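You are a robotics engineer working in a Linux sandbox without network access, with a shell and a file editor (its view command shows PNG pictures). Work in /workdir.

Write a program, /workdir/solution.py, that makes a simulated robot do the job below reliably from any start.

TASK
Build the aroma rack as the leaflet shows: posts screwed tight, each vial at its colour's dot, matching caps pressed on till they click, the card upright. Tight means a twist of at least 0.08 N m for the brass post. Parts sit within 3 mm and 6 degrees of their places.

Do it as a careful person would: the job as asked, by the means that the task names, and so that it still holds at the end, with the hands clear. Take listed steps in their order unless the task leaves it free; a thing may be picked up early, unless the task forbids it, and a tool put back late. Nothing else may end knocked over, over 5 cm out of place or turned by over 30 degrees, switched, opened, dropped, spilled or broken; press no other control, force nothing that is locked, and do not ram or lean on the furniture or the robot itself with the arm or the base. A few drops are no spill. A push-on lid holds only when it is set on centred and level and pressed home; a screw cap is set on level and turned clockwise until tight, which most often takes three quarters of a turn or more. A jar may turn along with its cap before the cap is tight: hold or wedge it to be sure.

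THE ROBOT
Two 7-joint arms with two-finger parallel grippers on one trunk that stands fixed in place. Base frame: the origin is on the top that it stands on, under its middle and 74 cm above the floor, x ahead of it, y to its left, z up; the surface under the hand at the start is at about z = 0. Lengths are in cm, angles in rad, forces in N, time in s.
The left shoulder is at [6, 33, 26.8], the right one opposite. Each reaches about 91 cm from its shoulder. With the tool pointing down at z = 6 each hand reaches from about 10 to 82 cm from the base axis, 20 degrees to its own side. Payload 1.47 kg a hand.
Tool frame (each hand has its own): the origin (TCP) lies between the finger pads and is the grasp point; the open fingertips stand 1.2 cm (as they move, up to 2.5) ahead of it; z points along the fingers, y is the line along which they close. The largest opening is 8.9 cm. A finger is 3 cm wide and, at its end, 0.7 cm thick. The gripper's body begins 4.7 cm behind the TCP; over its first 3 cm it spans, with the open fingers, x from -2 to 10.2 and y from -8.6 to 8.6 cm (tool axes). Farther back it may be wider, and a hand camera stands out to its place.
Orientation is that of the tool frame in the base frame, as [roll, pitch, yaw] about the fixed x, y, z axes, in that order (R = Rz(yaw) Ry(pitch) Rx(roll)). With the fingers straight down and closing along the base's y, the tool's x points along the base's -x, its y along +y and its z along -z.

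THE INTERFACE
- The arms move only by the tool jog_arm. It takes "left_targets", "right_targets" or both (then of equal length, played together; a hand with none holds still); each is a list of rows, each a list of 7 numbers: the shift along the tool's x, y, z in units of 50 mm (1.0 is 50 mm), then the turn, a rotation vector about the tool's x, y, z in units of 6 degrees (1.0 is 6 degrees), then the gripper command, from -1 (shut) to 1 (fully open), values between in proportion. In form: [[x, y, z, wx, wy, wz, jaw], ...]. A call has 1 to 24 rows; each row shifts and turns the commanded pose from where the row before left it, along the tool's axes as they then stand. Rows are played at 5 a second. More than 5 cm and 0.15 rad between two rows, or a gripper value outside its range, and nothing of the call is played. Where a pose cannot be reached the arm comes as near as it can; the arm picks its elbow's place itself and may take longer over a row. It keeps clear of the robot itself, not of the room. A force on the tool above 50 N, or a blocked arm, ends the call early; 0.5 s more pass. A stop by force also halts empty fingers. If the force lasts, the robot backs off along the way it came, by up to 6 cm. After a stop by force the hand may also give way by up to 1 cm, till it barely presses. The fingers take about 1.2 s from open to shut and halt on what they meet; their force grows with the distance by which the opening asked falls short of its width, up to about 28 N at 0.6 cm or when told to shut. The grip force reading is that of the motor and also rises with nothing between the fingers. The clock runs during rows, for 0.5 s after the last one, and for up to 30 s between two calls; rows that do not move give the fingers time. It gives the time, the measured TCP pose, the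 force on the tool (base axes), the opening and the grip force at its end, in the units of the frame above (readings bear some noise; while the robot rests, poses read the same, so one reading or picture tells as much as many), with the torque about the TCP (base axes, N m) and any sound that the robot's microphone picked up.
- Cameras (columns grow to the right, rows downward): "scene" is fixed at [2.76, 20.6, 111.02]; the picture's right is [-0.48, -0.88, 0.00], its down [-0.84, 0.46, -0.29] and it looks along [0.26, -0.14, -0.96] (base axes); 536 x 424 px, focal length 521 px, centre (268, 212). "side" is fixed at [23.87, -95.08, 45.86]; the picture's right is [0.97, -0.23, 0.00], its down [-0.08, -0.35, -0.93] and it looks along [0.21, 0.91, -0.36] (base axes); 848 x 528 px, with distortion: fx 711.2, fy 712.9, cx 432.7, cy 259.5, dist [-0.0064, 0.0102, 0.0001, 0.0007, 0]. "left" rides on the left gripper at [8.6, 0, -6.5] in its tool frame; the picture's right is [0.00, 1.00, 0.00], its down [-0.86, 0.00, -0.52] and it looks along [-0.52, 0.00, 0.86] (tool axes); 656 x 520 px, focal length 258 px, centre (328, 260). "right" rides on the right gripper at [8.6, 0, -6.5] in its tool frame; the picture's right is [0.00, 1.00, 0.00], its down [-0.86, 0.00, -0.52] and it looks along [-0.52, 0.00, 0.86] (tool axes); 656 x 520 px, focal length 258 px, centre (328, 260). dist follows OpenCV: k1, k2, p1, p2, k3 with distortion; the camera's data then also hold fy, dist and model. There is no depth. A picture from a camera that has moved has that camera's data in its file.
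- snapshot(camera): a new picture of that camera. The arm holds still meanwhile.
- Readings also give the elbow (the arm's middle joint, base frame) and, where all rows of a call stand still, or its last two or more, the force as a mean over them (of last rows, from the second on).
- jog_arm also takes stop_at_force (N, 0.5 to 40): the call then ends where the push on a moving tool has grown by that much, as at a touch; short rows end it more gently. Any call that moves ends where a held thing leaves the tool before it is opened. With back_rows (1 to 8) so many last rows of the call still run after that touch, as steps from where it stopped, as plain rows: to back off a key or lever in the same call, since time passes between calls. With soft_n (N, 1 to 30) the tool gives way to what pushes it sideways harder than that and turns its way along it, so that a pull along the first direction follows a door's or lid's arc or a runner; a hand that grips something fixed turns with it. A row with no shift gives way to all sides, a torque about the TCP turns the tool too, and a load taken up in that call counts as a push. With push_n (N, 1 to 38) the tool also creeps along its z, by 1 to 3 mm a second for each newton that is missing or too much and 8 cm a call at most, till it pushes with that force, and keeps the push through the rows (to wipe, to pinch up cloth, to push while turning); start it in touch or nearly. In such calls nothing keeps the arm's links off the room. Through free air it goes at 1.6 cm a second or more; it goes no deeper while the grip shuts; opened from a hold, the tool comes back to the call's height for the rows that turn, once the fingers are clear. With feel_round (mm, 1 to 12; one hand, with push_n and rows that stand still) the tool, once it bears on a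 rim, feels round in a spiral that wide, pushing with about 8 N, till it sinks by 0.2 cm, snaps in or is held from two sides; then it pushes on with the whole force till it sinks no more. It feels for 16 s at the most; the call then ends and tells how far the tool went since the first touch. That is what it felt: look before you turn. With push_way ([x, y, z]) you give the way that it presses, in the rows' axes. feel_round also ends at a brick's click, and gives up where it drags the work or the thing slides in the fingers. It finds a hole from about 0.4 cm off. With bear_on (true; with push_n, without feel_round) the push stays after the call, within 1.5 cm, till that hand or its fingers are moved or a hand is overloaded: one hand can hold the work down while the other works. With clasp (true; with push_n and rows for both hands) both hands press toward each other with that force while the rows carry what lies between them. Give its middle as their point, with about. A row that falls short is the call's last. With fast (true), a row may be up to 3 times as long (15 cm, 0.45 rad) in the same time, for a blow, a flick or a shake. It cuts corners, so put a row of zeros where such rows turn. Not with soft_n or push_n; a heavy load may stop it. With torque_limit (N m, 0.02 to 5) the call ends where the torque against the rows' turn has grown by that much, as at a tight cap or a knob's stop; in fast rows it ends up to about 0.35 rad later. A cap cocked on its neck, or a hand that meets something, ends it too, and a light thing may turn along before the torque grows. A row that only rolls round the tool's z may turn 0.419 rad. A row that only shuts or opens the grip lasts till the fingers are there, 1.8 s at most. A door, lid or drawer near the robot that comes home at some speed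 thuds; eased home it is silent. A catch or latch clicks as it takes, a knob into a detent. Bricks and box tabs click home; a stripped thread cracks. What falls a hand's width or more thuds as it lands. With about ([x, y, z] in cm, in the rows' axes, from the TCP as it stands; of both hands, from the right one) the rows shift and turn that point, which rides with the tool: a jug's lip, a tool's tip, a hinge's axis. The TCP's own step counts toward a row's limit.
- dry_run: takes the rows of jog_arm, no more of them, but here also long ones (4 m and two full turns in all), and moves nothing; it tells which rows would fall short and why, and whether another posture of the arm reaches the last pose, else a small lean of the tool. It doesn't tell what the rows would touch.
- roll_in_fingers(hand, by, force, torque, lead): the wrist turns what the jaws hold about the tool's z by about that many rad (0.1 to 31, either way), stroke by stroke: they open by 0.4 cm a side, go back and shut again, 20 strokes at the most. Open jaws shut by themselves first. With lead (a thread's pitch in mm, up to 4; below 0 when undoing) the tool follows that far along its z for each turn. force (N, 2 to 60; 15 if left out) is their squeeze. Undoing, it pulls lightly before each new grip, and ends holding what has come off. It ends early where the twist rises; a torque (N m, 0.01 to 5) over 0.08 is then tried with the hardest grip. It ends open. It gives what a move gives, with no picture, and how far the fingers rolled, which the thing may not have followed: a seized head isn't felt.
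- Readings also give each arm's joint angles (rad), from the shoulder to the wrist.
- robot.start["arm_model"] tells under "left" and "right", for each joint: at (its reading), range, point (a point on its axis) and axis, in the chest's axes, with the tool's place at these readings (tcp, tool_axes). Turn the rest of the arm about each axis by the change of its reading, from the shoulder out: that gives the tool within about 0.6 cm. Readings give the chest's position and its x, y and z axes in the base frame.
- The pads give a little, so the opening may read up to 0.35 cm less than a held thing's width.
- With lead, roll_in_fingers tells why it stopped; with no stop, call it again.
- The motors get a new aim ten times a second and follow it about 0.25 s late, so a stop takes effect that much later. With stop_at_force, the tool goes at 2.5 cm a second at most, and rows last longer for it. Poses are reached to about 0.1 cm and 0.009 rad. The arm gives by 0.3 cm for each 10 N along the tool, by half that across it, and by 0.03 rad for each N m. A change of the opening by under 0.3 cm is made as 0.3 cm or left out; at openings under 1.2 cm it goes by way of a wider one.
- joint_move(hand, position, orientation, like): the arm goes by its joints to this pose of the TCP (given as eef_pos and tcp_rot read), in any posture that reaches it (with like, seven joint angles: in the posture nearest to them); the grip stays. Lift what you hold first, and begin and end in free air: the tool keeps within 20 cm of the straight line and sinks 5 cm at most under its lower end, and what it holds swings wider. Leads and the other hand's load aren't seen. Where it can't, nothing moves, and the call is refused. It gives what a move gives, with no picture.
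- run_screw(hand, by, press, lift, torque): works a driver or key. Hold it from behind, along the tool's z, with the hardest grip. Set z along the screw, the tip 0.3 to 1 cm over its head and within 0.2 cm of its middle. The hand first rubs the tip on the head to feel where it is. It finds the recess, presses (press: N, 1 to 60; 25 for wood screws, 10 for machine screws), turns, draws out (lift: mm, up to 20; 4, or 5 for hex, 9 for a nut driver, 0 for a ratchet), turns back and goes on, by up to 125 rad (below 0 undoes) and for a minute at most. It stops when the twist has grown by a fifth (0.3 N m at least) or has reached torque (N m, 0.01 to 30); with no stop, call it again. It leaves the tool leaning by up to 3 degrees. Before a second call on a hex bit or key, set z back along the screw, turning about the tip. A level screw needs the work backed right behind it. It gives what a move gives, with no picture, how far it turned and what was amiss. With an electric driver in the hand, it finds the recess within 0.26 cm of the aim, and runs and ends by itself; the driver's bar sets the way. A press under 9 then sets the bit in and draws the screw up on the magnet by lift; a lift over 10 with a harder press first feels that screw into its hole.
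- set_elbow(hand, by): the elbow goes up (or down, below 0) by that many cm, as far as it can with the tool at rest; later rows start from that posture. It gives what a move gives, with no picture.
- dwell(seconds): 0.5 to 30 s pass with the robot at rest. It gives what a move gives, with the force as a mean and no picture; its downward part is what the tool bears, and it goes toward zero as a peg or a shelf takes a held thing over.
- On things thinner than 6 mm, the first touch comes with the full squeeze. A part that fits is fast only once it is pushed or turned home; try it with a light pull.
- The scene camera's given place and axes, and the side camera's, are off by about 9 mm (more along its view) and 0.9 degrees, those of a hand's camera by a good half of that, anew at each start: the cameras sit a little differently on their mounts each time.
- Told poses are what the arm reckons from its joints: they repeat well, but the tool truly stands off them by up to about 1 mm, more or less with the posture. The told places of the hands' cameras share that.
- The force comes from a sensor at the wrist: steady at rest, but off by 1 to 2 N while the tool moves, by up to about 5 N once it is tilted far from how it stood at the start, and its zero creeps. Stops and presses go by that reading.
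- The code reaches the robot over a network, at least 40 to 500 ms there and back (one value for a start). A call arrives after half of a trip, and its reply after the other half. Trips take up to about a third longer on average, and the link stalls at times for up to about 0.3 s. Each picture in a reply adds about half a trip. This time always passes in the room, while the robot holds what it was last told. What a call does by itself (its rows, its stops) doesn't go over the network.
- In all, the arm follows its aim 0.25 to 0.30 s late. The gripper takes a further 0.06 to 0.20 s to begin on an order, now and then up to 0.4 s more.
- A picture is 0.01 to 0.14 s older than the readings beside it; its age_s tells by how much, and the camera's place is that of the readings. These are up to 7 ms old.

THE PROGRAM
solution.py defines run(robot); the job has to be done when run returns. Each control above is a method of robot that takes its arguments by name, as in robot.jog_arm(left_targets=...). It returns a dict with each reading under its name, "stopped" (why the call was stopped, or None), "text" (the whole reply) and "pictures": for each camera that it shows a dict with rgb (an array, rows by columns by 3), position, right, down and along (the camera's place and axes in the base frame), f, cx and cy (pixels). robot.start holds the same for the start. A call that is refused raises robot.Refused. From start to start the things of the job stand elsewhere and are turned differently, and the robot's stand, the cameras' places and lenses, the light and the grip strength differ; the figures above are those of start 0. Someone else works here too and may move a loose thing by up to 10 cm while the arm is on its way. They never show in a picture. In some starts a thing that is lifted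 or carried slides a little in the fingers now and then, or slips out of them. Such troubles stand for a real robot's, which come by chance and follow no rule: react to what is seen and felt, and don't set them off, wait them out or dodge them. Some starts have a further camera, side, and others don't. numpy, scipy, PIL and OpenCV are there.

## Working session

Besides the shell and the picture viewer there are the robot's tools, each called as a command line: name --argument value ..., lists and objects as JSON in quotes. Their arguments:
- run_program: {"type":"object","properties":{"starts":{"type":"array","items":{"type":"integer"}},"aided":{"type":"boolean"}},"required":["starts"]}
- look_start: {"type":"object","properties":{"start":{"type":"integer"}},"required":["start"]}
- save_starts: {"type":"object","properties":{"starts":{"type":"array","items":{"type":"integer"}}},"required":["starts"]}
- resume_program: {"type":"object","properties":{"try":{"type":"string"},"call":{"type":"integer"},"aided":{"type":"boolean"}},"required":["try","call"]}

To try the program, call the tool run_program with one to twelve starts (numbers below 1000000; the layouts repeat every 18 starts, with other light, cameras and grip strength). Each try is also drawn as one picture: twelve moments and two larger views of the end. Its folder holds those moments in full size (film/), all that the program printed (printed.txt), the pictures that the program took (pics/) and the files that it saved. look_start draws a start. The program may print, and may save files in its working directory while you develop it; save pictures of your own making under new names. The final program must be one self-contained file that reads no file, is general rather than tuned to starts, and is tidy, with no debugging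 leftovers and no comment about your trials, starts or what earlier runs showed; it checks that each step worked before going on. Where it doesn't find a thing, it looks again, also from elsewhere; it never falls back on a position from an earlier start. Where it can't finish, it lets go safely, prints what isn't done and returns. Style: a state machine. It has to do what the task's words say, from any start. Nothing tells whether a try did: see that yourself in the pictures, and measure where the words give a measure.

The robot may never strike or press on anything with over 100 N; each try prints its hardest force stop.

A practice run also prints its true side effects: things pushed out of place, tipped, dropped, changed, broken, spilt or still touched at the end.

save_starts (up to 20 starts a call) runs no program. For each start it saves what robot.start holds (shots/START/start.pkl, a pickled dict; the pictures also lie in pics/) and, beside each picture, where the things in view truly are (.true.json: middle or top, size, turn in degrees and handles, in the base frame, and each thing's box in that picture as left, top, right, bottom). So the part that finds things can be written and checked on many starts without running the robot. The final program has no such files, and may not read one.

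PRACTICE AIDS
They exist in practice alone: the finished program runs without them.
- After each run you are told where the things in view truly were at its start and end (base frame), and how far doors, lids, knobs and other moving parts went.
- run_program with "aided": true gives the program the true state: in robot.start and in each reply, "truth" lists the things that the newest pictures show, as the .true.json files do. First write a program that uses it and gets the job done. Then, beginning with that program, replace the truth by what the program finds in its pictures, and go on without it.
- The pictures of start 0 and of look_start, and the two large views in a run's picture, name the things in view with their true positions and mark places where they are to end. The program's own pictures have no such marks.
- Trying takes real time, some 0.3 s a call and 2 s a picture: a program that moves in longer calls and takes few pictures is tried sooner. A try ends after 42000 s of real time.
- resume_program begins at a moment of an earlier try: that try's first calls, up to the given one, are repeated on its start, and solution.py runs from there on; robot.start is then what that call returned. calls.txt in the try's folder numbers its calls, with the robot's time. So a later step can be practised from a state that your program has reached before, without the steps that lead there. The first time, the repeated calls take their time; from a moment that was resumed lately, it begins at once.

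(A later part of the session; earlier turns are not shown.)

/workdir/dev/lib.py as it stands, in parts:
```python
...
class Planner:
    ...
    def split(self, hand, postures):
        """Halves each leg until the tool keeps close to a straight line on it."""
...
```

```bash
cd /workdir; sed -n 1,30p runs/065_start516/log.txt | cut -c1-330; cat dev/bycall.py; cat dev/ds.py | head -60
```

```text
[18 1250s p6] board 0.75 0.44 
[38 1286s p12] board 0.77 0.42 
[79 1352s p24] calibrated 0.84 12 [ 0.31  0.52 -0.4  -0.11 -0.1  -0.09] [ 0.15 -0.12  0.67  0.14 -0.41 -0.46] | err [ 0.06  0.01 -0.57] tilt 0 est 0.1
[79 1352s p24] confirm base 0.84 [-0.  0.  0.] | err [ 0.06  0.02 -0.57] tilt 0 est 0.1
[79 1352s p24] PUSH rail right True -3.01 [ 4.   -0.13  0.  ] 
[83 1378s p25] confirm rail 0.91 [-0.05  0.01  0.  ] | err [-0.02 -0.04 -0.05] tilt 0 est 0.0
[85 1387s p25] laid on 0.01 [0.5 0.4 0.4] right joints allow a turn about the tool's z of: [3.665, -2.443] 
[93 1400s p27] confirm rail 0.26 [-0.04 -0.06 -0.  ] | err [ 3.99 -0.24 -0.05] tilt 0 est 0.0
[93 1400s p27] PUSH rail left True -2.80 [ 4.   -0.13  0.  ] 
[101 1417s p28] confirm rail 0.92 [0.04 0.02 0.  ] | err [ 0.04 -0.02 -0.05] tilt 0 est 0.0
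[103 1426s p28] laid on -0.02 [ 0.  -0.3  0.5] left joints allow a turn about the tool's z of: [2.618, -4.189] | stops so far: 1, the hardest at 50 N 
[111 1440s p30] confirm rail 0.24 [ 0.07  0.01 -0.  ] | err [ 4.05 -0.16 -0.05] tilt 0 est 0.0
[111 1440s p30] PUSH rail right True -2.02 [ 4.   -0.13  0.  ] 
[118 1458s p31] confirm rail 0.93 [-0.04  0.01  0.  ] | err [ 0.03 -0.02 -0.05] tilt 0 est 0.0
[120 1466s p31] laid on 0.01 [0.6 0.4 0.2] right joints allow a turn about the tool's z of: [3.665, -2.618] | stops so far: 1, the hardest at 50 N 
[128 1480s p33] confirm rail 0.26 [-0.09  0.03 -0.  ] | err [ 3.97 -0.14 -0.05] tilt 0 est 0.0
[128 1480s p33] PUSH rail left True -1.71 [ 4.   -0.13  0.  ] 
[136 1502s p34] confirm rail 0.92 [ 0.08  0.02 -0.  ] | err [ 0.05 -0.04 -0.05] tilt 0 est 0.0
[138 1510s p34] laid on -0.03 [ 0.1 -0.2  0.3] left joints allow a turn about the tool's z of: [3.316, -4.189] | stops so far: 1, the hardest at 50 N 
[146 1524s p36] confirm rail 0.23 [ 0.02 -0.03 -0.  ] | err [ 4.09 -0.22 -0.05] tilt 0 est 0.0
[146 1524s p36] PUSH rail left True -0.90 [ 4.   -0.13  0.  ] 
[150 1538s p37] confirm rail 0.90 [-0.01  0.01  0.  ] | err [ 0.09 -0.03 -0.05] tilt 0 est 0.0
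[152 1546s p37] laid on -0.03 [ 0.  -0.5 -1.1] left joints allow a turn about the tool's z of: [2.269, -3.665] | stops so far: 1, the hardest at 50 N 
[160 1560s p39] confirm rail 0.10 [ 0.18 -0.25 -0.  ] | err [-1.32  2.28 -0.05] tilt 0 est 0.0
[160 1560s p39] PLAN rail seat right 1.55 0.00 0.27 10.64 
[166 1570s p40] confirm rail 0.91 [-0.07 -0.06  0.  ] | err [ 0.04 -0.02 -0.05] tilt 0 est 0.0
[169 1579s p41] confirm rail 0.83 [-0.01 -0.01  0.01] | err [ 0.03 -0.03 -0.04] tilt 0 est 0.0
[171 1583s p41] grip 4.00 27.40 [0.5  0.62 0.44] 
[172 1583s p42] in hand 0.76 [-0.05 -0.01 -0.  ] [ 0.01 -0.15  0.02] 4.00 | err [ 0.02 -0.04 -0.06] tilt 0 est 0.2 true in hand [-0.06 -0.02  1.96]
[175 1587s p43] in hand 0.74 [ 0.   -0.   -0.03] [ 0.    0.1  -0.01] 4.00 | err [ 0.01 -0.04  0.04] tilt 0 est 0.1 true in hand [-0.04 -0.01  2.  ]
import cv2,glob,numpy as np,sys
d=glob.glob('/workdir/runs/'+sys.argv[1]+'*')[0]
f=sorted(glob.glob(d+'/pics/*.png'),key=lambda x:int(x.split('/')[-1].split('_')[0])); f=[x for x in f if not x.split('/')[-1].startswith('000')]
snaps=[int(l.split()[0]) for l in open(d+'/calls.txt') if 'snapshot' in l]
ims=[]
for a in sys.argv[2:]:
    im=cv2.imread(f[snaps.index(int(a))]); cv2.putText(im,a,(5,20),0,0.7,(0,0,255),2); ims.append(im)
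n=2 if len(ims) in (2,4) else 3 if len(ims)>1 else 1
while len(ims)%n: ims.append(ims[0]*0)
cv2.imwrite('/workdir/v/a.png',np.vstack([np.hstack(ims[i:i+n]) for i in range(0,len(ims),n)])); print(len(f),len(snaps))
import sys,pickle,time; sys.path.insert(0,'/workdir/dev')
from lib import *
from viz import tile
np.set_printoptions(precision=2,suppress=True,linewidth=220)
ALL=list(range(18))+[108,115]
def load(s):
    d=pickle.load(open(f'/workdir/data/{s}.pkl','rb')); mounts={h:np.eye(4) for h in HANDS}; views=[]
    for l in d['log']:
        p=dict(l['pic']); p['rgb']=cv2.imdecode(p['rgb'],1)
        v=View(p,camera_pose(p),l['cam'],l['tool'],l['opening'],mounts); v.tag=l['tag']; v.raw=p['rgb']; views.append(v)
    return views,d['truth'],d['start']
def get(truth,name): return [t for t in truth if name in t['name']]
def draw(v,items,scale=2,crop=None,hiders=()):
    im=cv2.resize(np.ascontiguousarray(v.raw[:,:,::-1]),None,fx=scale,fy=scale,interpolation=cv2.INTER_CUBIC)
    allp=[]
    for o,f in items:
        P,T=o.seen(f,v,hiders)
        for u in v.project(P):
            allp.append(u); cv2.circle(im,tuple(np.round(((u+0.5)*scale-0.5)*16).astype(int)),14,(0,255,0),-1,cv2.LINE_AA,4)
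    if crop is not None:
        c=(v.project(np.array(crop[0],float))+0.5)*scale
        im=cv2.getRectSubPix(im,(crop[1],crop[1] if len(crop)<3 else crop[2]),tuple(map(float,np.round(c))))
    return im
def vortho(v,frame,xr,yr,res=0.02,grid=1):
    import viz
    return viz.ortho(v.raw,frame[:3,3],frame[:3,0],frame[:3,1],xr,yr,res,grid,pr=v.project)
def loadcal(s):
    views,truth,start=load(s); m,F=pickle.load(open(f'/workdir/data/{s}.cal','rb')); views[0].mounts.update(m)
    w=World(); b=get(truth,'board')[0]; w.board=flat_pose(*b['centre'][:2],0,(b['yaw']+90)*DEG); w.base.pose=F
    return views,truth,w,start
import glob
def states(run):
    d=sorted(glob.glob('/workdir/runs/'+run+'*'))[0]; out={}
    with open(d+'/state.pkl','rb') as f:
        while True:
            try: s=pickle.load(f)
            except EOFError: break
            out[s['n']]=s
    return out
def view_of(s,mounts=None):
    p=dict(s['pic']); p['rgb']=cv2.imdecode(p['rgb'],1); told=camera_pose(p)
    v=View(p,told,s['hand'],told@s['tfc'],s['opening'],mounts or s['mounts']); v.raw=p['rgb']; return v
def world_at(s):
    w=World(); w.board=s['board']; pl=Planner(pickle.load(open('/workdir/data/3.world','rb'))[1],w)
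    for p in w.parts: p.pose=s['poses'][p.name]; p.seat=s['seats'][p.name]
    return w,pl
def eyes_of(w):
    e=Eyes.__new__(Eyes); e.world=w; return e
def tname(p): return {'vial': NAMES.get(p.colour), 'cap': p.colour}.get(p.kind, p.kind)
def terr(p,truth):
    ts=[t for t in truth if tname(p) in t['name']]
    if p.pose is None or not ts: return None
    c=middle_of(p); t=min(ts,key=lambda t:length(c-t['centre'])); return c-t['centre'],tilt(p.pose)/DEG-t['tilt']
```

```bash
cd /workdir; python dev/bycall.py 065 83 89 92 101 107 110 2>&1 | tail -3; sed -n 78,112p runs/065_start516/calls.txt | tr '\n' ';'
```

```text
    im=cv2.imread(f[snaps.index(int(a))]); cv2.putText(im,a,(5,20),0,0.7,(0,0,255),2); ims.append(im)
                    ~~~~~~~~~~~^^^^^^^^
ValueError: 101 is not in list
78 134.1 s joint_move;79 135.3 s jog_arm;80 135.6 s snapshot;81 160.4 s joint_move;82 161.6 s jog_arm;83 161.9 s snapshot;84 165.4 s joint_move;85 166.7 s jog_arm;86 167.0 s snapshot;87 170.6 s joint_move;88 171.9 s jog_arm;89 172.2 s snapshot;90 175.5 s jog_arm;91 178.9 s jog_arm;92 179.2 s snapshot;93 181.0 s jog_arm;94 181.3 s snapshot;95 183.1 s jog_arm;96 184.8 s jog_arm;97 185.0 s snapshot;98 187.1 s joint_move;99 189.7 s joint_move;100 192.1 s joint_move;101 193.4 s dwell;102 193.7 s snapshot;103 197.2 s jog_arm;104 198.8 s jog_arm;105 200.5 s jog_arm;106 202.3 s jog_arm;107 202.6 s snapshot;108 204.8 s joint_move;109 208.2 s joint_move;110 210.4 s jog_arm;111 210.7 s snapshot;112 212.9 s jog_arm;
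```

```bash
cd /workdir; awk '$2>1345 && $2<1570' runs/065_start516/calls.txt | tr '\n' ';'; ls runs/065_start516/pics | head -5; ls runs/065_start516/pics | wc -l; grep -c snapshot runs/065_start516/calls.txt
```

```text
654 1347.0 s joint_move;655 1348.2 s jog_arm;656 1348.6 s snapshot;657 1350.9 s joint_move;658 1352.1 s jog_arm;659 1352.5 s snapshot;660 1373.7 s jog_arm;661 1377.0 s joint_move;662 1378.2 s jog_arm;663 1378.5 s snapshot;664 1383.8 s jog_arm;665 1386.7 s jog_arm;666 1388.3 s jog_arm;667 1390.8 s jog_arm;668 1392.2 s joint_move;669 1394.6 s jog_arm;670 1394.9 s snapshot;671 1398.4 s joint_move;672 1399.7 s jog_arm;673 1400.0 s snapshot;674 1404.7 s joint_move;675 1407.0 s joint_move;676 1409.6 s joint_move;677 1412.1 s jog_arm;678 1413.7 s joint_move;679 1416.1 s joint_move;680 1417.3 s jog_arm;681 1417.6 s snapshot;682 1422.9 s jog_arm;683 1425.7 s jog_arm;684 1428.5 s jog_arm;685 1430.8 s jog_arm;686 1432.3 s joint_move;687 1434.8 s jog_arm;688 1435.1 s snapshot;689 1438.5 s joint_move;690 1439.7 s jog_arm;691 1440.1 s snapshot;692 1446.7 s joint_move;693 1448.9 s joint_move;694 1451.4 s jog_arm;695 1453.0 s joint_move;696 1456.2 s joint_move;697 1457.5 s jog_arm;698 1457.8 s snapshot;699 1463.1 s jog_arm;700 1465.9 s jog_arm;701 1468.8 s jog_arm;702 1471.2 s jog_arm;703 1473.0 s joint_move;704 1475.5 s jog_arm;705 1475.8 s snapshot;706 1479.2 s joint_move;707 1480.4 s jog_arm;708 1480.7 s snapshot;709 1486.9 s joint_move;710 1489.3 s joint_move;711 1491.8 s joint_move;712 1495.0 s jog_arm;713 1497.1 s joint_move;714 1499.8 s joint_move;715 1501.9 s jog_arm;716 1502.2 s snapshot;717 1507.4 s jog_arm;718 1510.1 s jog_arm;719 1513.2 s jog_arm;720 1515.4 s jog_arm;721 1516.9 s joint_move;722 1519.3 s jog_arm;723 1519.6 s snapshot;724 1522.3 s joint_move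;725 1523.6 s jog_arm;726 1523.9 s snapshot;727 1534.4 s jog_arm;728 1537.1 s joint_move;729 1538.3 s jog_arm;730 1538.6 s snapshot;731 1543.8 s jog_arm;732 1546.4 s jog_arm;733 1548.2 s jog_arm;734 1550.7 s jog_arm;735 1552.2 s joint_move;736 1554.7 s jog_arm;737 1555.0 s snapshot;738 1558.4 s joint_move;739 1559.6 s jog_arm;740 1559.9 s snapshot;741 1563.0 s joint_move;742 1565.1 s joint_move;743 1567.5 s joint_move;744 1569.2 s joint_move;1005_right.json
1005_right.png
1008_right.json
1008_right.png
1015_left.json
716
525
```

```bash
cd /workdir; ls runs/065_start516/pics | grep png | sort -n | sed -n 20,42p | tr '\n' ' '; python - <<'E'
import cv2,glob,numpy as np
d='/workdir/runs/065_start516/pics/'
f=sorted(glob.glob(d+'*.png'),key=lambda x:int(x.split('/')[-1].split('_')[0]))
f=[x for x in f if not x.split('/')[-1].startswith('000')]
ims=[]
for k in (24,25,27,28,36,37):
    im=cv2.imread(f[k]); cv2.putText(im,f[k].split('/')[-1],(5,20),0,0.7,(0,0,255),2); ims.append(im)
cv2.imwrite('/workdir/v/a.png',np.vstack([np.hstack(ims[:3]),np.hstack(ims[3:])]))
E
```

```text
689_left.png 692_left.png 698_right.png 702_right.png 705_right.png 708_right.png 711_right.png 714_right.png 718_right.png 725_right.png 728_right.png 737_left.png 744_left.png 747_left.png 754_right.png 761_right.png 765_right.png 773_left.png 780_left.png 783_left.png 787_left.png 794_left.png 798_left.png 
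```

View /workdir/v/a.png

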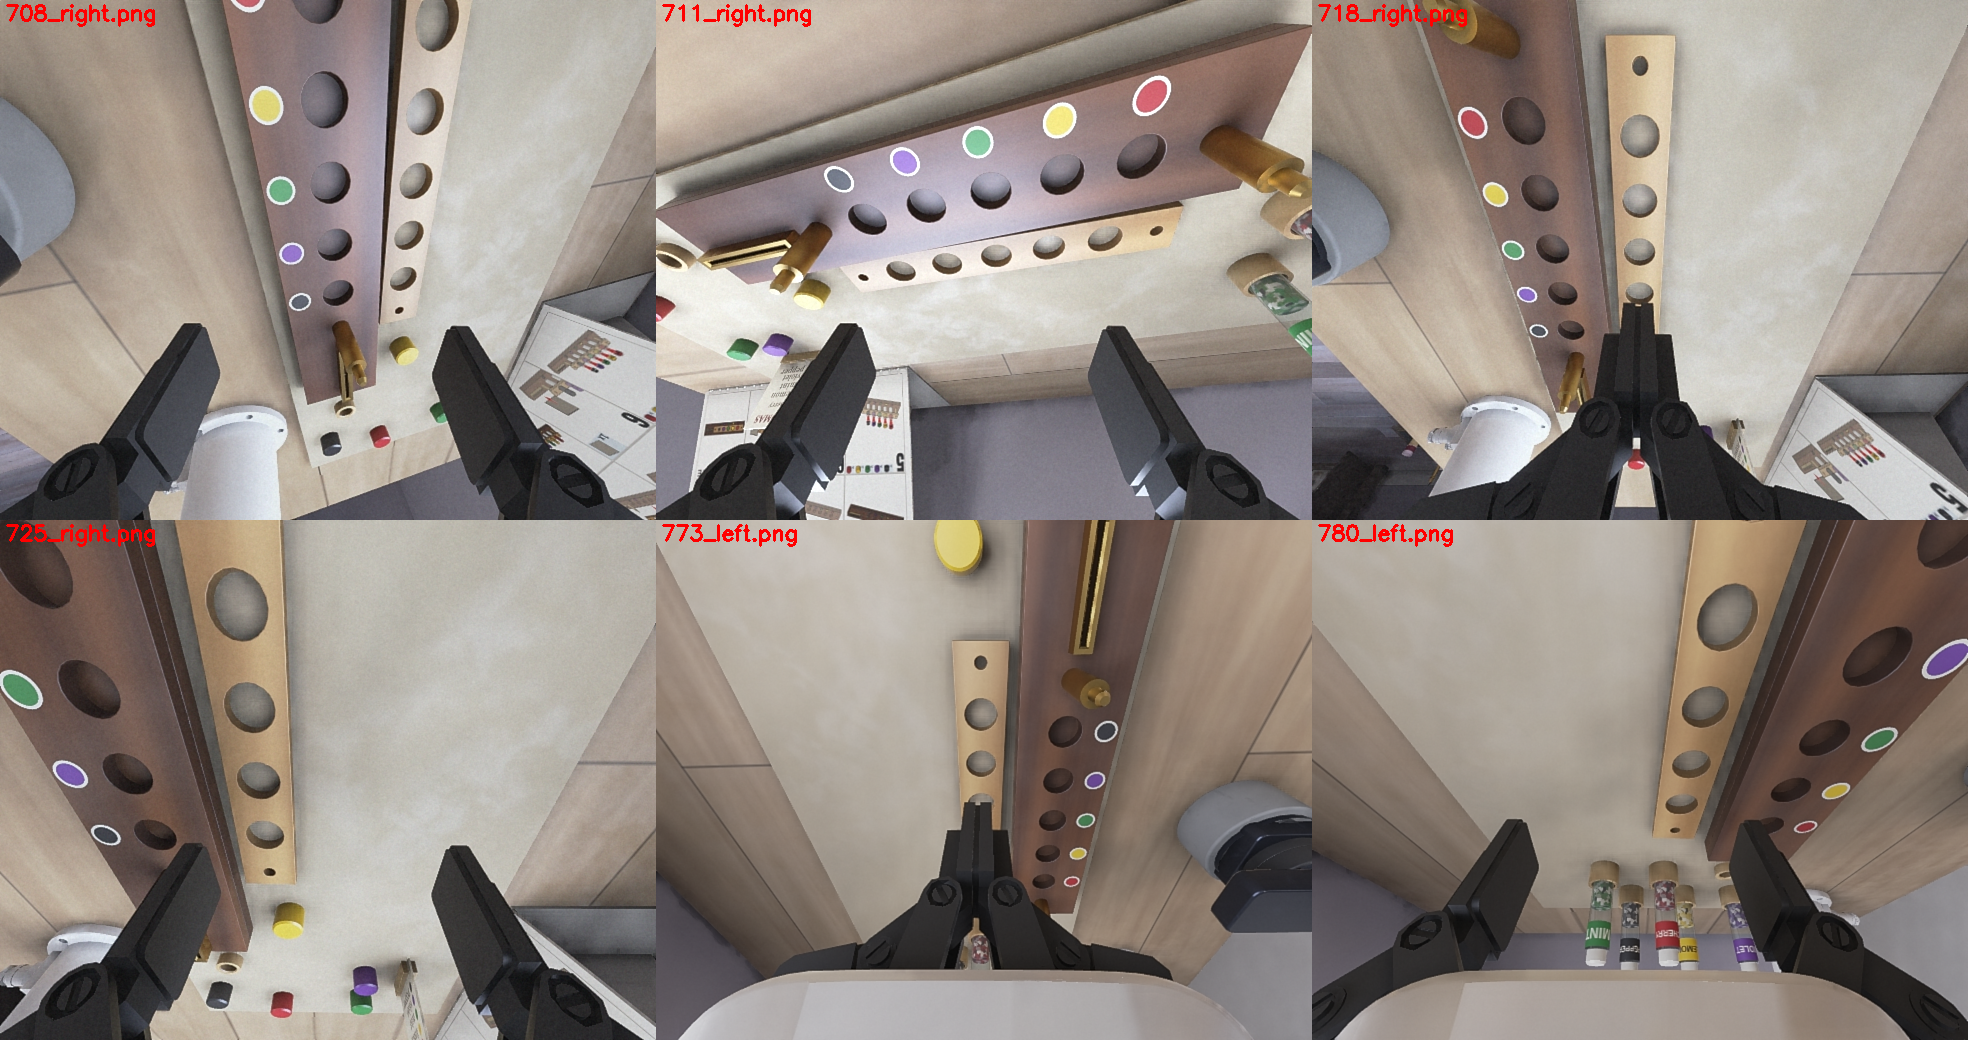

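```bash
cd /workdir; grep -n -E "^RAIL|HOLE_RADIUS|^PAD_HALF|^CARD\b|^CARD |SOCKET|^PITCH|HOLES" src/*.py | head -20; sed -n '/^def reach_of_tips/,/^class Arm/p' src/b_arm.py; sed -n 1,60p src/i_grip.py; sed -n 95,130p src/z_job.py; cat dev/ed.py
```

```text
src/c_world.py:17:RAIL = np.array([28.0, 4.0, 0.9])
src/c_world.py:18:CARD = np.array([7.0, 0.3, 9.0])
src/c_world.py:21:HOLES = 4.4 * np.arange(-2, 3)
src/c_world.py:22:HOLE_RADIUS, PIN_HOLE_RADIUS, PIN_HOLE_X = 1.275, 0.42, 12.6
src/c_world.py:185:        return [flat_pose(ROW_X + HOLES[self.dots.index(part.colour)], ROW_Y, height)]
src/f_see.py:190:    .circles(HOLE_RADIUS, ROW_X + HOLES, ROW_Y, BASE[2]).circles(DOT_RIM_RADIUS, ROW_X + HOLES, DOT_Y, DOT_Z)
src/f_see.py:191:    .circles(DOT_RADIUS, ROW_X + HOLES, DOT_Y, DOT_Z).rectangle(HOLDER, SLOT_X, ROW_Y, BASE[2] + HOLDER[2]),
src/f_see.py:192:    "rail": Outline(SHAPES["rail"], 0.6).rectangle(RAIL, 0, 0, RAIL[2]).circles(HOLE_RADIUS, HOLES, 0, RAIL[2])
src/f_see.py:193:    .circles(PIN_HOLE_RADIUS, (-PIN_HOLE_X, PIN_HOLE_X), 0, RAIL[2]),
src/g_find.py:82:                          for rings, y in combs for x in HOLES], 0)
src/g_find.py:167:            rows = top.rows([(top.rings(field, HOLE_RADIUS), 0.0), (dots, DOT_Y - ROW_Y)], 2, yaws)
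src/g_find.py:170:                    for score, frame in top.rows([(dots, 0.0)], 1, yaws) for x in HOLES[1:4] for yaw in (0, math.pi)]
src/g_find.py:184:    points = apply(base, (ring + np.array([(ROW_X + x, DOT_Y, DOT_Z) for x in HOLES])[:, None]).reshape(-1, 3))
src/g_find.py:207:    pockets = apply(world.base.pose, [(ROW_X + x, ROW_Y, 0) for x in HOLES])
src/g_find.py:213:            rings = top.rings(top.edge_field(group, floor + RAIL[2]), HOLE_RADIUS) * (free | (floor in aloft))
src/i_grip.py:9:PAD_HALF, PAD_LENGTH = 1.5, 3.0
def reach_of_tips(opening):
    """How far the fingertips stand ahead of the TCP: they swing on 5.5 cm links."""
    return math.sqrt(5.5 ** 2 - (opening / 2 - 0.89) ** 2) - 3.01


def hand_spheres(opening):
    """Spheres (x, y, z, radius) in the tool frame that cover the gripper, the box on its back and the camera."""
    tip, pad = reach_of_tips(opening), opening / 2
    finger = [(x, pad + 0.32, tip - back, 0.33) for x in np.linspace(-1.2, 1.2, 5)
              for back in (0.33, 0.8, 1.3)]
    finger += [(x, pad + y, tip - 0.05, 0.05) for x in (-1.45, 1.45) for y in (0.05, 0.6)]
    finger += [(x, pad + 1.1, tip - 1.65, 0.15) for x in (-1.4, -0.5, 0.5, 1.4)]
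    finger += [(x, pad + 0.62, tip - back, 0.65) for x in (-0.95, 0, 0.95) for back in (2.1, 3, 3.9)]
    finger += [(0, pad + 1.3, tip - 5.2, 1.4), (0, pad + 2.9, tip - 6.3, 1.2),
               (0, pad + 3.9, tip - 7.2, 1.1)]
    spheres = finger + [(x, -y, z, r) for x, y, z, r in finger]
    spheres += [(x, y, -6.1, 1.5) for x in (-1.2, 1.2) for y in (-3.7, -1.25, 1.25, 3.7)]
    spheres += [(0, y, z, 3.7) for y in (-1.7, 1.7) for z in (-9.5, -13)]
    spheres += [(-4.1, y, z, 1.8) for y in (-0.8, 0.8) for z in (-9, -10.8)]
    spheres += [(8.8, y, -6.9, 1.9) for y in (-0.6, 0.6)] + [(6.6, 0, -8.4, 1.0), (4.6, 0, -9.8, 1.0)]
    return np.array(spheres)


class Arm:


# ---------------------------------------------------------------------------------------------
# Choosing grips
# ---------------------------------------------------------------------------------------------

WIDTHS = {"base": BASE[1], "rail": RAIL[1], "card": CARD[1], "post": 2 * POST_RADIUS, "vial": 2 * VIAL_RADIUS,
          "cap": 2 * CAP_RADIUS}
PAD_HALF, PAD_LENGTH = 1.5, 3.0

Grip = namedtuple("Grip", "cost tool width opening")
Way = namedtuple("Way", "cost frame tool rise posture")
Carry = namedtuple("Carry", "cost hand grip pick place")


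def with_plays(cost, tips, rotation, width):
    """A grip with the fingertips' middle at tips: approached wide open, and barely open for tight places."""
    tool = pose(tips - rotation[:, 2] * reach_of_tips(width), rotation)
    return [Grip(cost + extra, tool, width, min(OPEN, width + 2 * play)) for play, extra in ((0.8, 0.0), (0.3, 0.9))]


def end_grips(kind, lowest, pitches, short=0.0):
    """Grips from above the upper end of a round part, down to that height and so far short of its axis."""
    grips = []
    for pitch in pitches:
        rotation, lean = tool_down(0, pitch * DEG), abs(math.sin(pitch * DEG))
        tips = EZ * (lowest + PAD_HALF * lean) + EX * np.sign(rotation[0, 2]) * (1.3 * lean - short)
        grips += with_plays(abs(pitch) / 20 + 2 * short, tips, rotation, WIDTHS[kind])
    return grips


def side_grips(kind, heights, pitches, best_pitch):
    """Grips across a round part, centred at the heights, no deeper than they can be while it lies."""
    grips, axis = [], np.outer(np.arange(-4, 4, 0.05), EZ)
    for (rank, height), pitch, less in itertools.product(enumerate(heights), pitches, (0.0, 0.22)):
        for rotation in (tool_down(0, pitch * DEG), tool_down(0, -pitch * DEG)):
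            depth = min(1.0, WIDTHS[kind] / 2 - 0.16) - less - PAD_HALF * abs(math.cos(pitch * DEG))
            tips = EX * np.sign(rotation[0, 2]) * depth
            local = (axis - tips) @ rotation
            held = axis[(np.abs(local[:, 0]) < PAD_HALF) & (local[:, 2] < 0) & (local[:, 2] > -PAD_LENGTH)]
            cost = 0.3 * rank + abs(pitch - best_pitch) / 25 + 5 * less
            grips += with_plays(cost, tips + height * EZ - held.mean(0), rotation, WIDTHS[kind])
    return grips


def tipping_grips(frame):
    """Grips on a cap, upright in the frame, whose fingertips clear the ground both as it stands and as it lies."""
    grips = []
    for rank, pitch in enumerate(symmetric(60, 66, 53, 46)):
        rotation, angle = tool_down(0, pitch * DEG), abs(pitch * DEG)
        beyond = np.sign(rotation[0, 2]) * (CAP_RADIUS - 0.22 - PAD_HALF * math.cos(angle))
        tips = beyond, 0, 0.22 + PAD_HALF * math.sin(angle)
        grips += with_plays(0.5 + 0.15 * rank, apply(frame, tips), frame[:3, :3] @ rotation, WIDTHS["cap"])
    return grips


def lengthwise_grips(kind):
    """Grips on both ends of a round part that lies; they serve where its sides cannot be reached."""
    grips = []
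    for (shift, depth, cost), sense in itertools.product(((0, 0.6, 1.5), (1.0, 0.45, 2), (-1.0, 0.45, 2)), (1, -1)):
                raise Hopeless(f"the {part.name} cannot be reached in its seat")
            return self.revisit
        else:
            self.seat, self.carry = grips.next_carry(part, self.world.free_seats(part))
            if self.carry is None:
                self.hemmed_in.append(part)
                return self.roll if self.hemmed_in.count(part) > 1 else self.choose
        note("PLAN", part.name, "seat" if self.seat is not None else self.carry.place.frame[:3, 2:].T, self.carry.hand,
             self.carry.cost, self.carry.grip.cost, self.carry.pick.cost, self.carry.pick.rise)
        return self.take

    def roll(self):
        """Rolls a round part away from a wall; what does not lie by one is slid instead."""
        self.carry = self.hands.grips.roll(self.part)
        if self.carry is None:
            return self.slide
        note("ROLL", self.part.name, self.carry.hand, self.carry.cost, self.part.pose[:3, 3])
        self.hands.draw(self.part, self.carry)
        return self.choose

    def slide(self):
        """Slides a part that the fingers cannot get around into the open."""
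        self.carry = self.hands.grips.slide(self.part)
        if self.carry is None:
            raise Hopeless(f"the {self.part.name} cannot be gripped")
        note("PUSH", self.part.name, self.carry.hand, self.carry.grip is ON_TOP, self.carry.cost, (self.carry.place.frame - self.part.pose)[:3, 3])
        stroke = self.hands.draw if self.carry.grip is ON_TOP else self.hands.push
        stroke(self.part, self.carry)
        self.hands.grips.shun(self.part, self.carry, self.carry.pick)
        return self.choose

    def take(self):
        self.hands.approach(self.part, self.carry)
        self.hands.lift()
        return self.set_down if self.seat is None else self.insert

def sub(p,a,b,n=1):
    p='/workdir/src/'+p+'.py'; s=open(p).read(); assert a in s,(p,a); open(p,'w').write(s.replace(a,b,n))
def cut(p,a,z,b):
    """replace from a up to (not including) z"""
    p='/workdir/src/'+p+'.py'; s=open(p).read(); i=s.index(a); j=s.index(z,i+1) if z else len(s); open(p,'w').write(s[:i]+b+s[j:])
```

```bash
cd /workdir; sed -n '/def behind/,/def roll/p' data/src_060/i_grip.py; sed -n '/def push/,/def withdraw/p' data/src_060/j_hands.py; sed -n 1,95p src/z_job.py; sed -n 130,244p src/z_job.py
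```

```text
    def behind(self, part, way):
        """Where the fingertips start to push the part that way; None if they would pass over it."""
        body, middle = place_spheres(part.pose, COVERS[part.kind]), middle_of(part)
        ahead = body[:, :3] @ way - body[:, 3]
        *rear, radius = body[ahead < ahead.min() + 0.2].mean(0)
        tips = rear - (radius + 2.3) * way
        if part.kind == "card":
            tips = middle + (tips - middle) @ way * way
        floor = self.world.floor(tips + np.outer((-1.5, 0, 1.5), way)).max()
        tips[2] = max(rear[2] - 0.35, floor + 0.28)
        return tips if floor < rear[2] + 0.2 else None

    def push(self, part):
        """A stroke of the shut fingertips that slides the part into the open, as a carry; None if there is none."""
        leans = [lean for lean in itertools.product(symmetric(0, 15, 30), repeat=2) if math.hypot(*lean) < 35]
        turns = np.array([pose(rotation=tool_down(yaw * DEG, pitch * DEG, roll * DEG))
                          for yaw in range(0, 360, 30) for pitch, roll in leans])
        turns = turns @ pose(-reach_of_tips(0.0) * EZ)
        fingers = place_spheres(turns, hand_spheres(0.0))
        turns[:, 2, 3] -= (fingers[..., 2] - fingers[..., 3]).min(1)
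        rise, best = self.rise(part, part.pose), None
        for cost, shift in self.shifts(part):
            if best is not None and best.cost < cost + 1:
                break
            tips, stroke = self.behind(part, unit(shift)), shift + 1.5 * unit(shift)
            if tips is None:
                continue
            starts = flat_pose(*tips, heading(shift)) @ turns
            costs = cost + 4 * (1 + starts[:, 2, 2]) + np.abs(starts[:, :3, 0] @ unit(shift))
            for failed in self.avoid:
                costs += 1.5 * (np.linalg.norm(starts[:, :3, 3] - failed[:3, 3], axis=1) < 1.5)
            steps = [(height * EZ, ()) for height in (0, 1.5, 3, 5, 7)]
            steps += [(share * stroke + height * EZ, [part]) for share in np.linspace(1, 0.1, 10) for height in (0, 4)]
            for step, without in steps:
                todo = np.flatnonzero(costs < np.inf)
                if len(todo):
                    gaps = np.min(self.planner.hand_gaps(shifted(starts[todo], step), 0.0, without), 0)
                    costs[todo[gaps < 0.15]] = np.inf
            todo = np.argsort(costs)[:min(60, np.isfinite(costs).sum())]
            lines = np.stack([shifted(starts[todo], step)
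                              for step in (rise * EZ, 0, stroke / 2, stroke, stroke + rise * EZ)], 1)
            for hand in HANDS if len(todo) else ():
                postures, strain = self.planner.postures(hand, lines, 0.0)
                strain += costs[todo] + 0.5 * self.failures[part, hand]
                index = np.argmin(strain)
                if strain[index] < (np.inf if best is None else best.cost):
                    ways = [Way(0.0, shifted(part.pose, moved), lines[index, row], rise, postures[index])
                            for moved, row in ((0, 1), (shift, 3))]
                    best = Carry(strain[index], hand, SHUT, *ways)
        return best

    def roll(self, part):
    def push(self, part, stroke):
        """Slides the part along with the shut fingertips; it has to be looked at afresh afterward.

        The card's edge is so low that the fingertips first have to feel where the ground is.
        """
        body, hand, way = self.body, stroke.hand, stroke.pick
        self.poise(part, stroke)
        if not body.move(hand, way.tool, stop_at_force=TOUCH) and gap(body.tool(hand), way.tool)[0] > 0.25:
            raise Lost(part, "could not be reached")
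        if part.kind == "card" and body.planner.hand_gaps(way.tool[None], 0.0)[0][0] < 0.35:
            body.move(hand, shifted(body.aim[hand], -0.7 * EZ), speed=1, stop_at_force=TOUCH / 2)
            note("ground", (body.tool(hand) - way.tool)[:3, 3], body.force(hand), sound(body))
            body.go(hand, shifted(body.aim[hand], 0.1 * EZ), speed=1)
        shift = (stroke.place.tool - way.tool)[:3, 3]
        body.move(hand, shifted(body.aim[hand], shift), speed=2, stop_at_force=TOUCH)
        share = (body.tool(hand) - way.tool)[:3, 3] @ shift / (shift @ shift)
        note("pushed", share, (body.tool(hand) - way.tool)[:3, 3], body.force(hand), sound(body))
        part.pose, part.doubted = between(way.frame, stroke.place.frame, share), True
        body.go(hand, shifted(body.aim[hand], -0.1 * share * shift), speed=4)
        body.back_off(hand)

    def withdraw(self):


# ---------------------------------------------------------------------------------------------
# The job as a state machine
# ---------------------------------------------------------------------------------------------

TRIES_PER_PART, RECOVERIES, RIGHTINGS = 30, 40, 4


class Job:
    """Each state is a method that gives the next one; a trouble in any of them leads to recover."""

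    def __init__(self, robot):
        self.world = World()
        self.body = Body(robot, Planner(robot.start, self.world))
        self.eyes = Eyes(self.body)
        self.hands = Hands(self.body, self.eyes)
        self.fitter = Fitter(self.hands)
        self.part = self.seat = self.carry = self.trouble = self.failed = None
        self.tries, self.hemmed_in = Counter(), []

    def run(self):
        state = self.survey
        while state is not None:
            try:
                state = state()
            except Trouble as trouble:
                note("TROUBLE", state.__name__, trouble)
                self.trouble, self.failed = trouble, state
                state = self.stop if isinstance(trouble, Hopeless) else self.recover

    def survey(self):
        """Finds the board and the base, calibrates the cameras on the base, then finds all parts."""
        world, eyes = self.world, self.eyes
        world.board, views = None, eyes.survey("right")
        world.board = guess = find_board(views) if views else None
        views += eyes.survey("left")
        world.board = find_board(views) if views else None
        if world.board is None:
            raise Trouble("the work board is not to be seen")
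        if guess is None or gap(guess, world.board)[0] > 3:
            views += eyes.survey("left")
        world.place(world.base, find_base(views, world, TopView()))
        if world.base.pose is None:
            raise Trouble("the base is not to be seen")
        eyes.calibrate(views)
        world.board = fit(OUTLINES["board"], world.board, views, doubt_of(0.5, 1e-3, 1e-4, 0.01), WIDE)
        world.dots = dot_colours(world.base.pose, views)
        if world.dots is None:
            raise Trouble("the dots on the base cannot be read")
        for parts in ([world.rail], [world.card], world.vials, world.caps, world.posts):
            eyes.detect(parts, views, fallen=parts is world.posts)
        return self.choose

    def choose(self):
        """Goes on with the first part in the leaflet's order that is not in its place.

        A missing part is sought first, since the hands could run into it. A post across the board's edge would roll
        away at the least nudge, so it is made safe next.
        """
        world = self.world
        todo = [part for part in world.parts if not part.done]
        unsure = [part for part in world.parts if part.seat is None and (part.pose is None or part.doubted)]
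        unsure.sort(key=lambda part: part.pose is not None)
        if not todo and not unsure:
            return self.inspect
        perched = [part for part in todo if part not in unsure + self.hemmed_in and world.is_perched(part)]
        alike = perched or [part for part in todo if part.kind == todo[0].kind]
        self.part = unsure[0] if unsure else min(alike, key=self.hemmed_in.count)
        self.tries[self.part] += 1
        if self.tries[self.part] > TRIES_PER_PART:
            raise Hopeless(f"the {self.part.name} could not be fitted")
        return self.locate if unsure else self.plan

    def locate(self):
        part = self.part
        if part.pose is None or not self.eyes.study(part):
            self.eyes.seek(part)
        part.doubted = False
        return self.choose

    def plan(self):
        part, grips = self.part, self.hands.grips
        if is_fallen(part) and not self.eyes.study(part):
            return self.choose
        if part is self.world.base:
            self.seat, self.carry = None, grips.base_carry()
            if self.carry is None:
                part.done = True
                return self.choose
        elif self.world.seat_under(part) is not None:
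            self.seat = self.world.seat_under(part)
            self.carry = grips.carry(part, [(0.0, part.pose)], SEAT_GRIPS[part.kind])
            if self.carry is None:
                raise Hopeless(f"the {part.name} cannot be reached in its seat")

    def revisit(self):
        """Goes back to a part that stands in its seat but is not yet as it should be."""
        note("REVISIT", self.part.name)
        self.hands.approach(self.part, self.carry)
        return self.fastening()

    def fastening(self):
        states = {"post": self.screw, "cap": self.press, "card": self.steady}
        return self.let_go if self.hands.is_by_edges else states.get(self.part.kind, self.let_go)

    def set_down(self):
        self.hands.set_down(self.carry.place, self.carry.place.frame)
        self.hands.grips.moved_from[self.part].append(self.carry.pick.frame)
        self.part.done = self.part is self.world.base
        return self.choose

    def insert(self):
        self.fitter.insert(self.seat)
        return self.fastening()

    def screw(self):
        if not self.fitter.screw(self.seat):
            raise Lost(self.part, "does not get tight")
        return self.verify

    def press(self):
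        if not self.fitter.press():
            raise Lost(self.part, "does not click")
        return self.verify

    def steady(self):
        self.fitter.steady(self.seat)
        return self.verify

    def let_go(self):
        self.hands.release(self.world.base.pose @ self.seat)
        return self.verify

    def verify(self):
        """Looks whether the part has stayed in its seat, now that the fingers are off it."""
        part, hand = self.part, self.hands.hand
        self.body.back_off(hand)
        views = [self.eyes.snap(hand)]
        self.fitter.sight(self.seat, views[0])
        if not self.fitter.is_seated(part, self.seat, views):
            raise Lost(part, "has not stayed in its seat")
        leans = part.kind == "card" and abs(self.fitter.lean(self.seat, views)) > 2 * UPRIGHT
        if leans and self.tries["righting"] < RIGHTINGS:
            self.tries["righting"] += 1
            raise Lost(part, "leans in its slot")
        part.seat, part.done = self.seat, True
        self.world.set_base(self.world.base.pose)
        return self.choose

    def recover(self):
        """Gets the hand out of the way, with a held part put back where it came from."""
        if self.world.dots is None:
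            self.tries["survey"] += 1
            return self.survey if self.tries["survey"] < 3 else self.stop
        if isinstance(self.trouble, Lost):
            self.trouble.part.doubted = True
        if self.failed in (self.take, self.revisit, self.roll, self.slide):
            self.hands.grips.shun(self.part, self.carry, self.carry.pick)
        elif self.failed in (self.set_down, self.insert) and self.hands.is_holding:
            self.hands.grips.shun(self.part, self.carry, self.carry.place)
            self.world.base.doubted |= self.failed == self.insert
        self.tries["recover"] += 1
        if self.tries["recover"] > RECOVERIES:
            return self.stop
        if self.hands.is_holding:
            return self.put_aside if self.failed == self.put_back else self.put_back
        self.hands.withdraw()
        return self.choose

    def put_back(self):
        self.hands.put_back()
        return self.choose

    def put_aside(self):
        self.hands.put_aside()
        self.hands.withdraw()
        return self.choose

    def inspect(self):
        """Looks the finished rack over from both sides."""
        world, eyes, views = self.world, self.eyes, []
        for x in (-10, 6):
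            views += eyes.look_at(apply(world.base.pose, (x, 0, 9)), views, world.parts, distances=(19, 24))
        if not views or not eyes.confirm(world.base, views, SURE / 2):
            raise Lost(world.base, "is not at its place")
        loose = [part for part in [world.rail, *world.caps, world.card]
                 if eyes.in_view(part, views) > 0.45 and not self.fitter.is_seated(part, part.seat, views)]
        for part in loose:
            part.unseat()
        if loose:
            raise Lost(loose[0], "is no longer in its seat")
        return self.stop

    def stop(self):
        """Lets go of what is held, takes the hands clear and tells what is not done."""
        hands = self.hands
        steps = [lambda: hands.is_holding and hands.put_back(), lambda: hands.is_holding and hands.put_aside(),
                 hands.withdraw, lambda: self.body.park("left"), lambda: self.body.park("right")]
        for step in steps:
            try:
                step()
            except Trouble as trouble:
                print(f"While stopping: {trouble}.")
        missing = [part.name for part in self.world.parts if not part.done]
        print(f"Not done ({self.trouble}): {', '.join(missing)}." if missing else "The aroma rack is built.")


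def run(robot):
    Job(robot).run()
```

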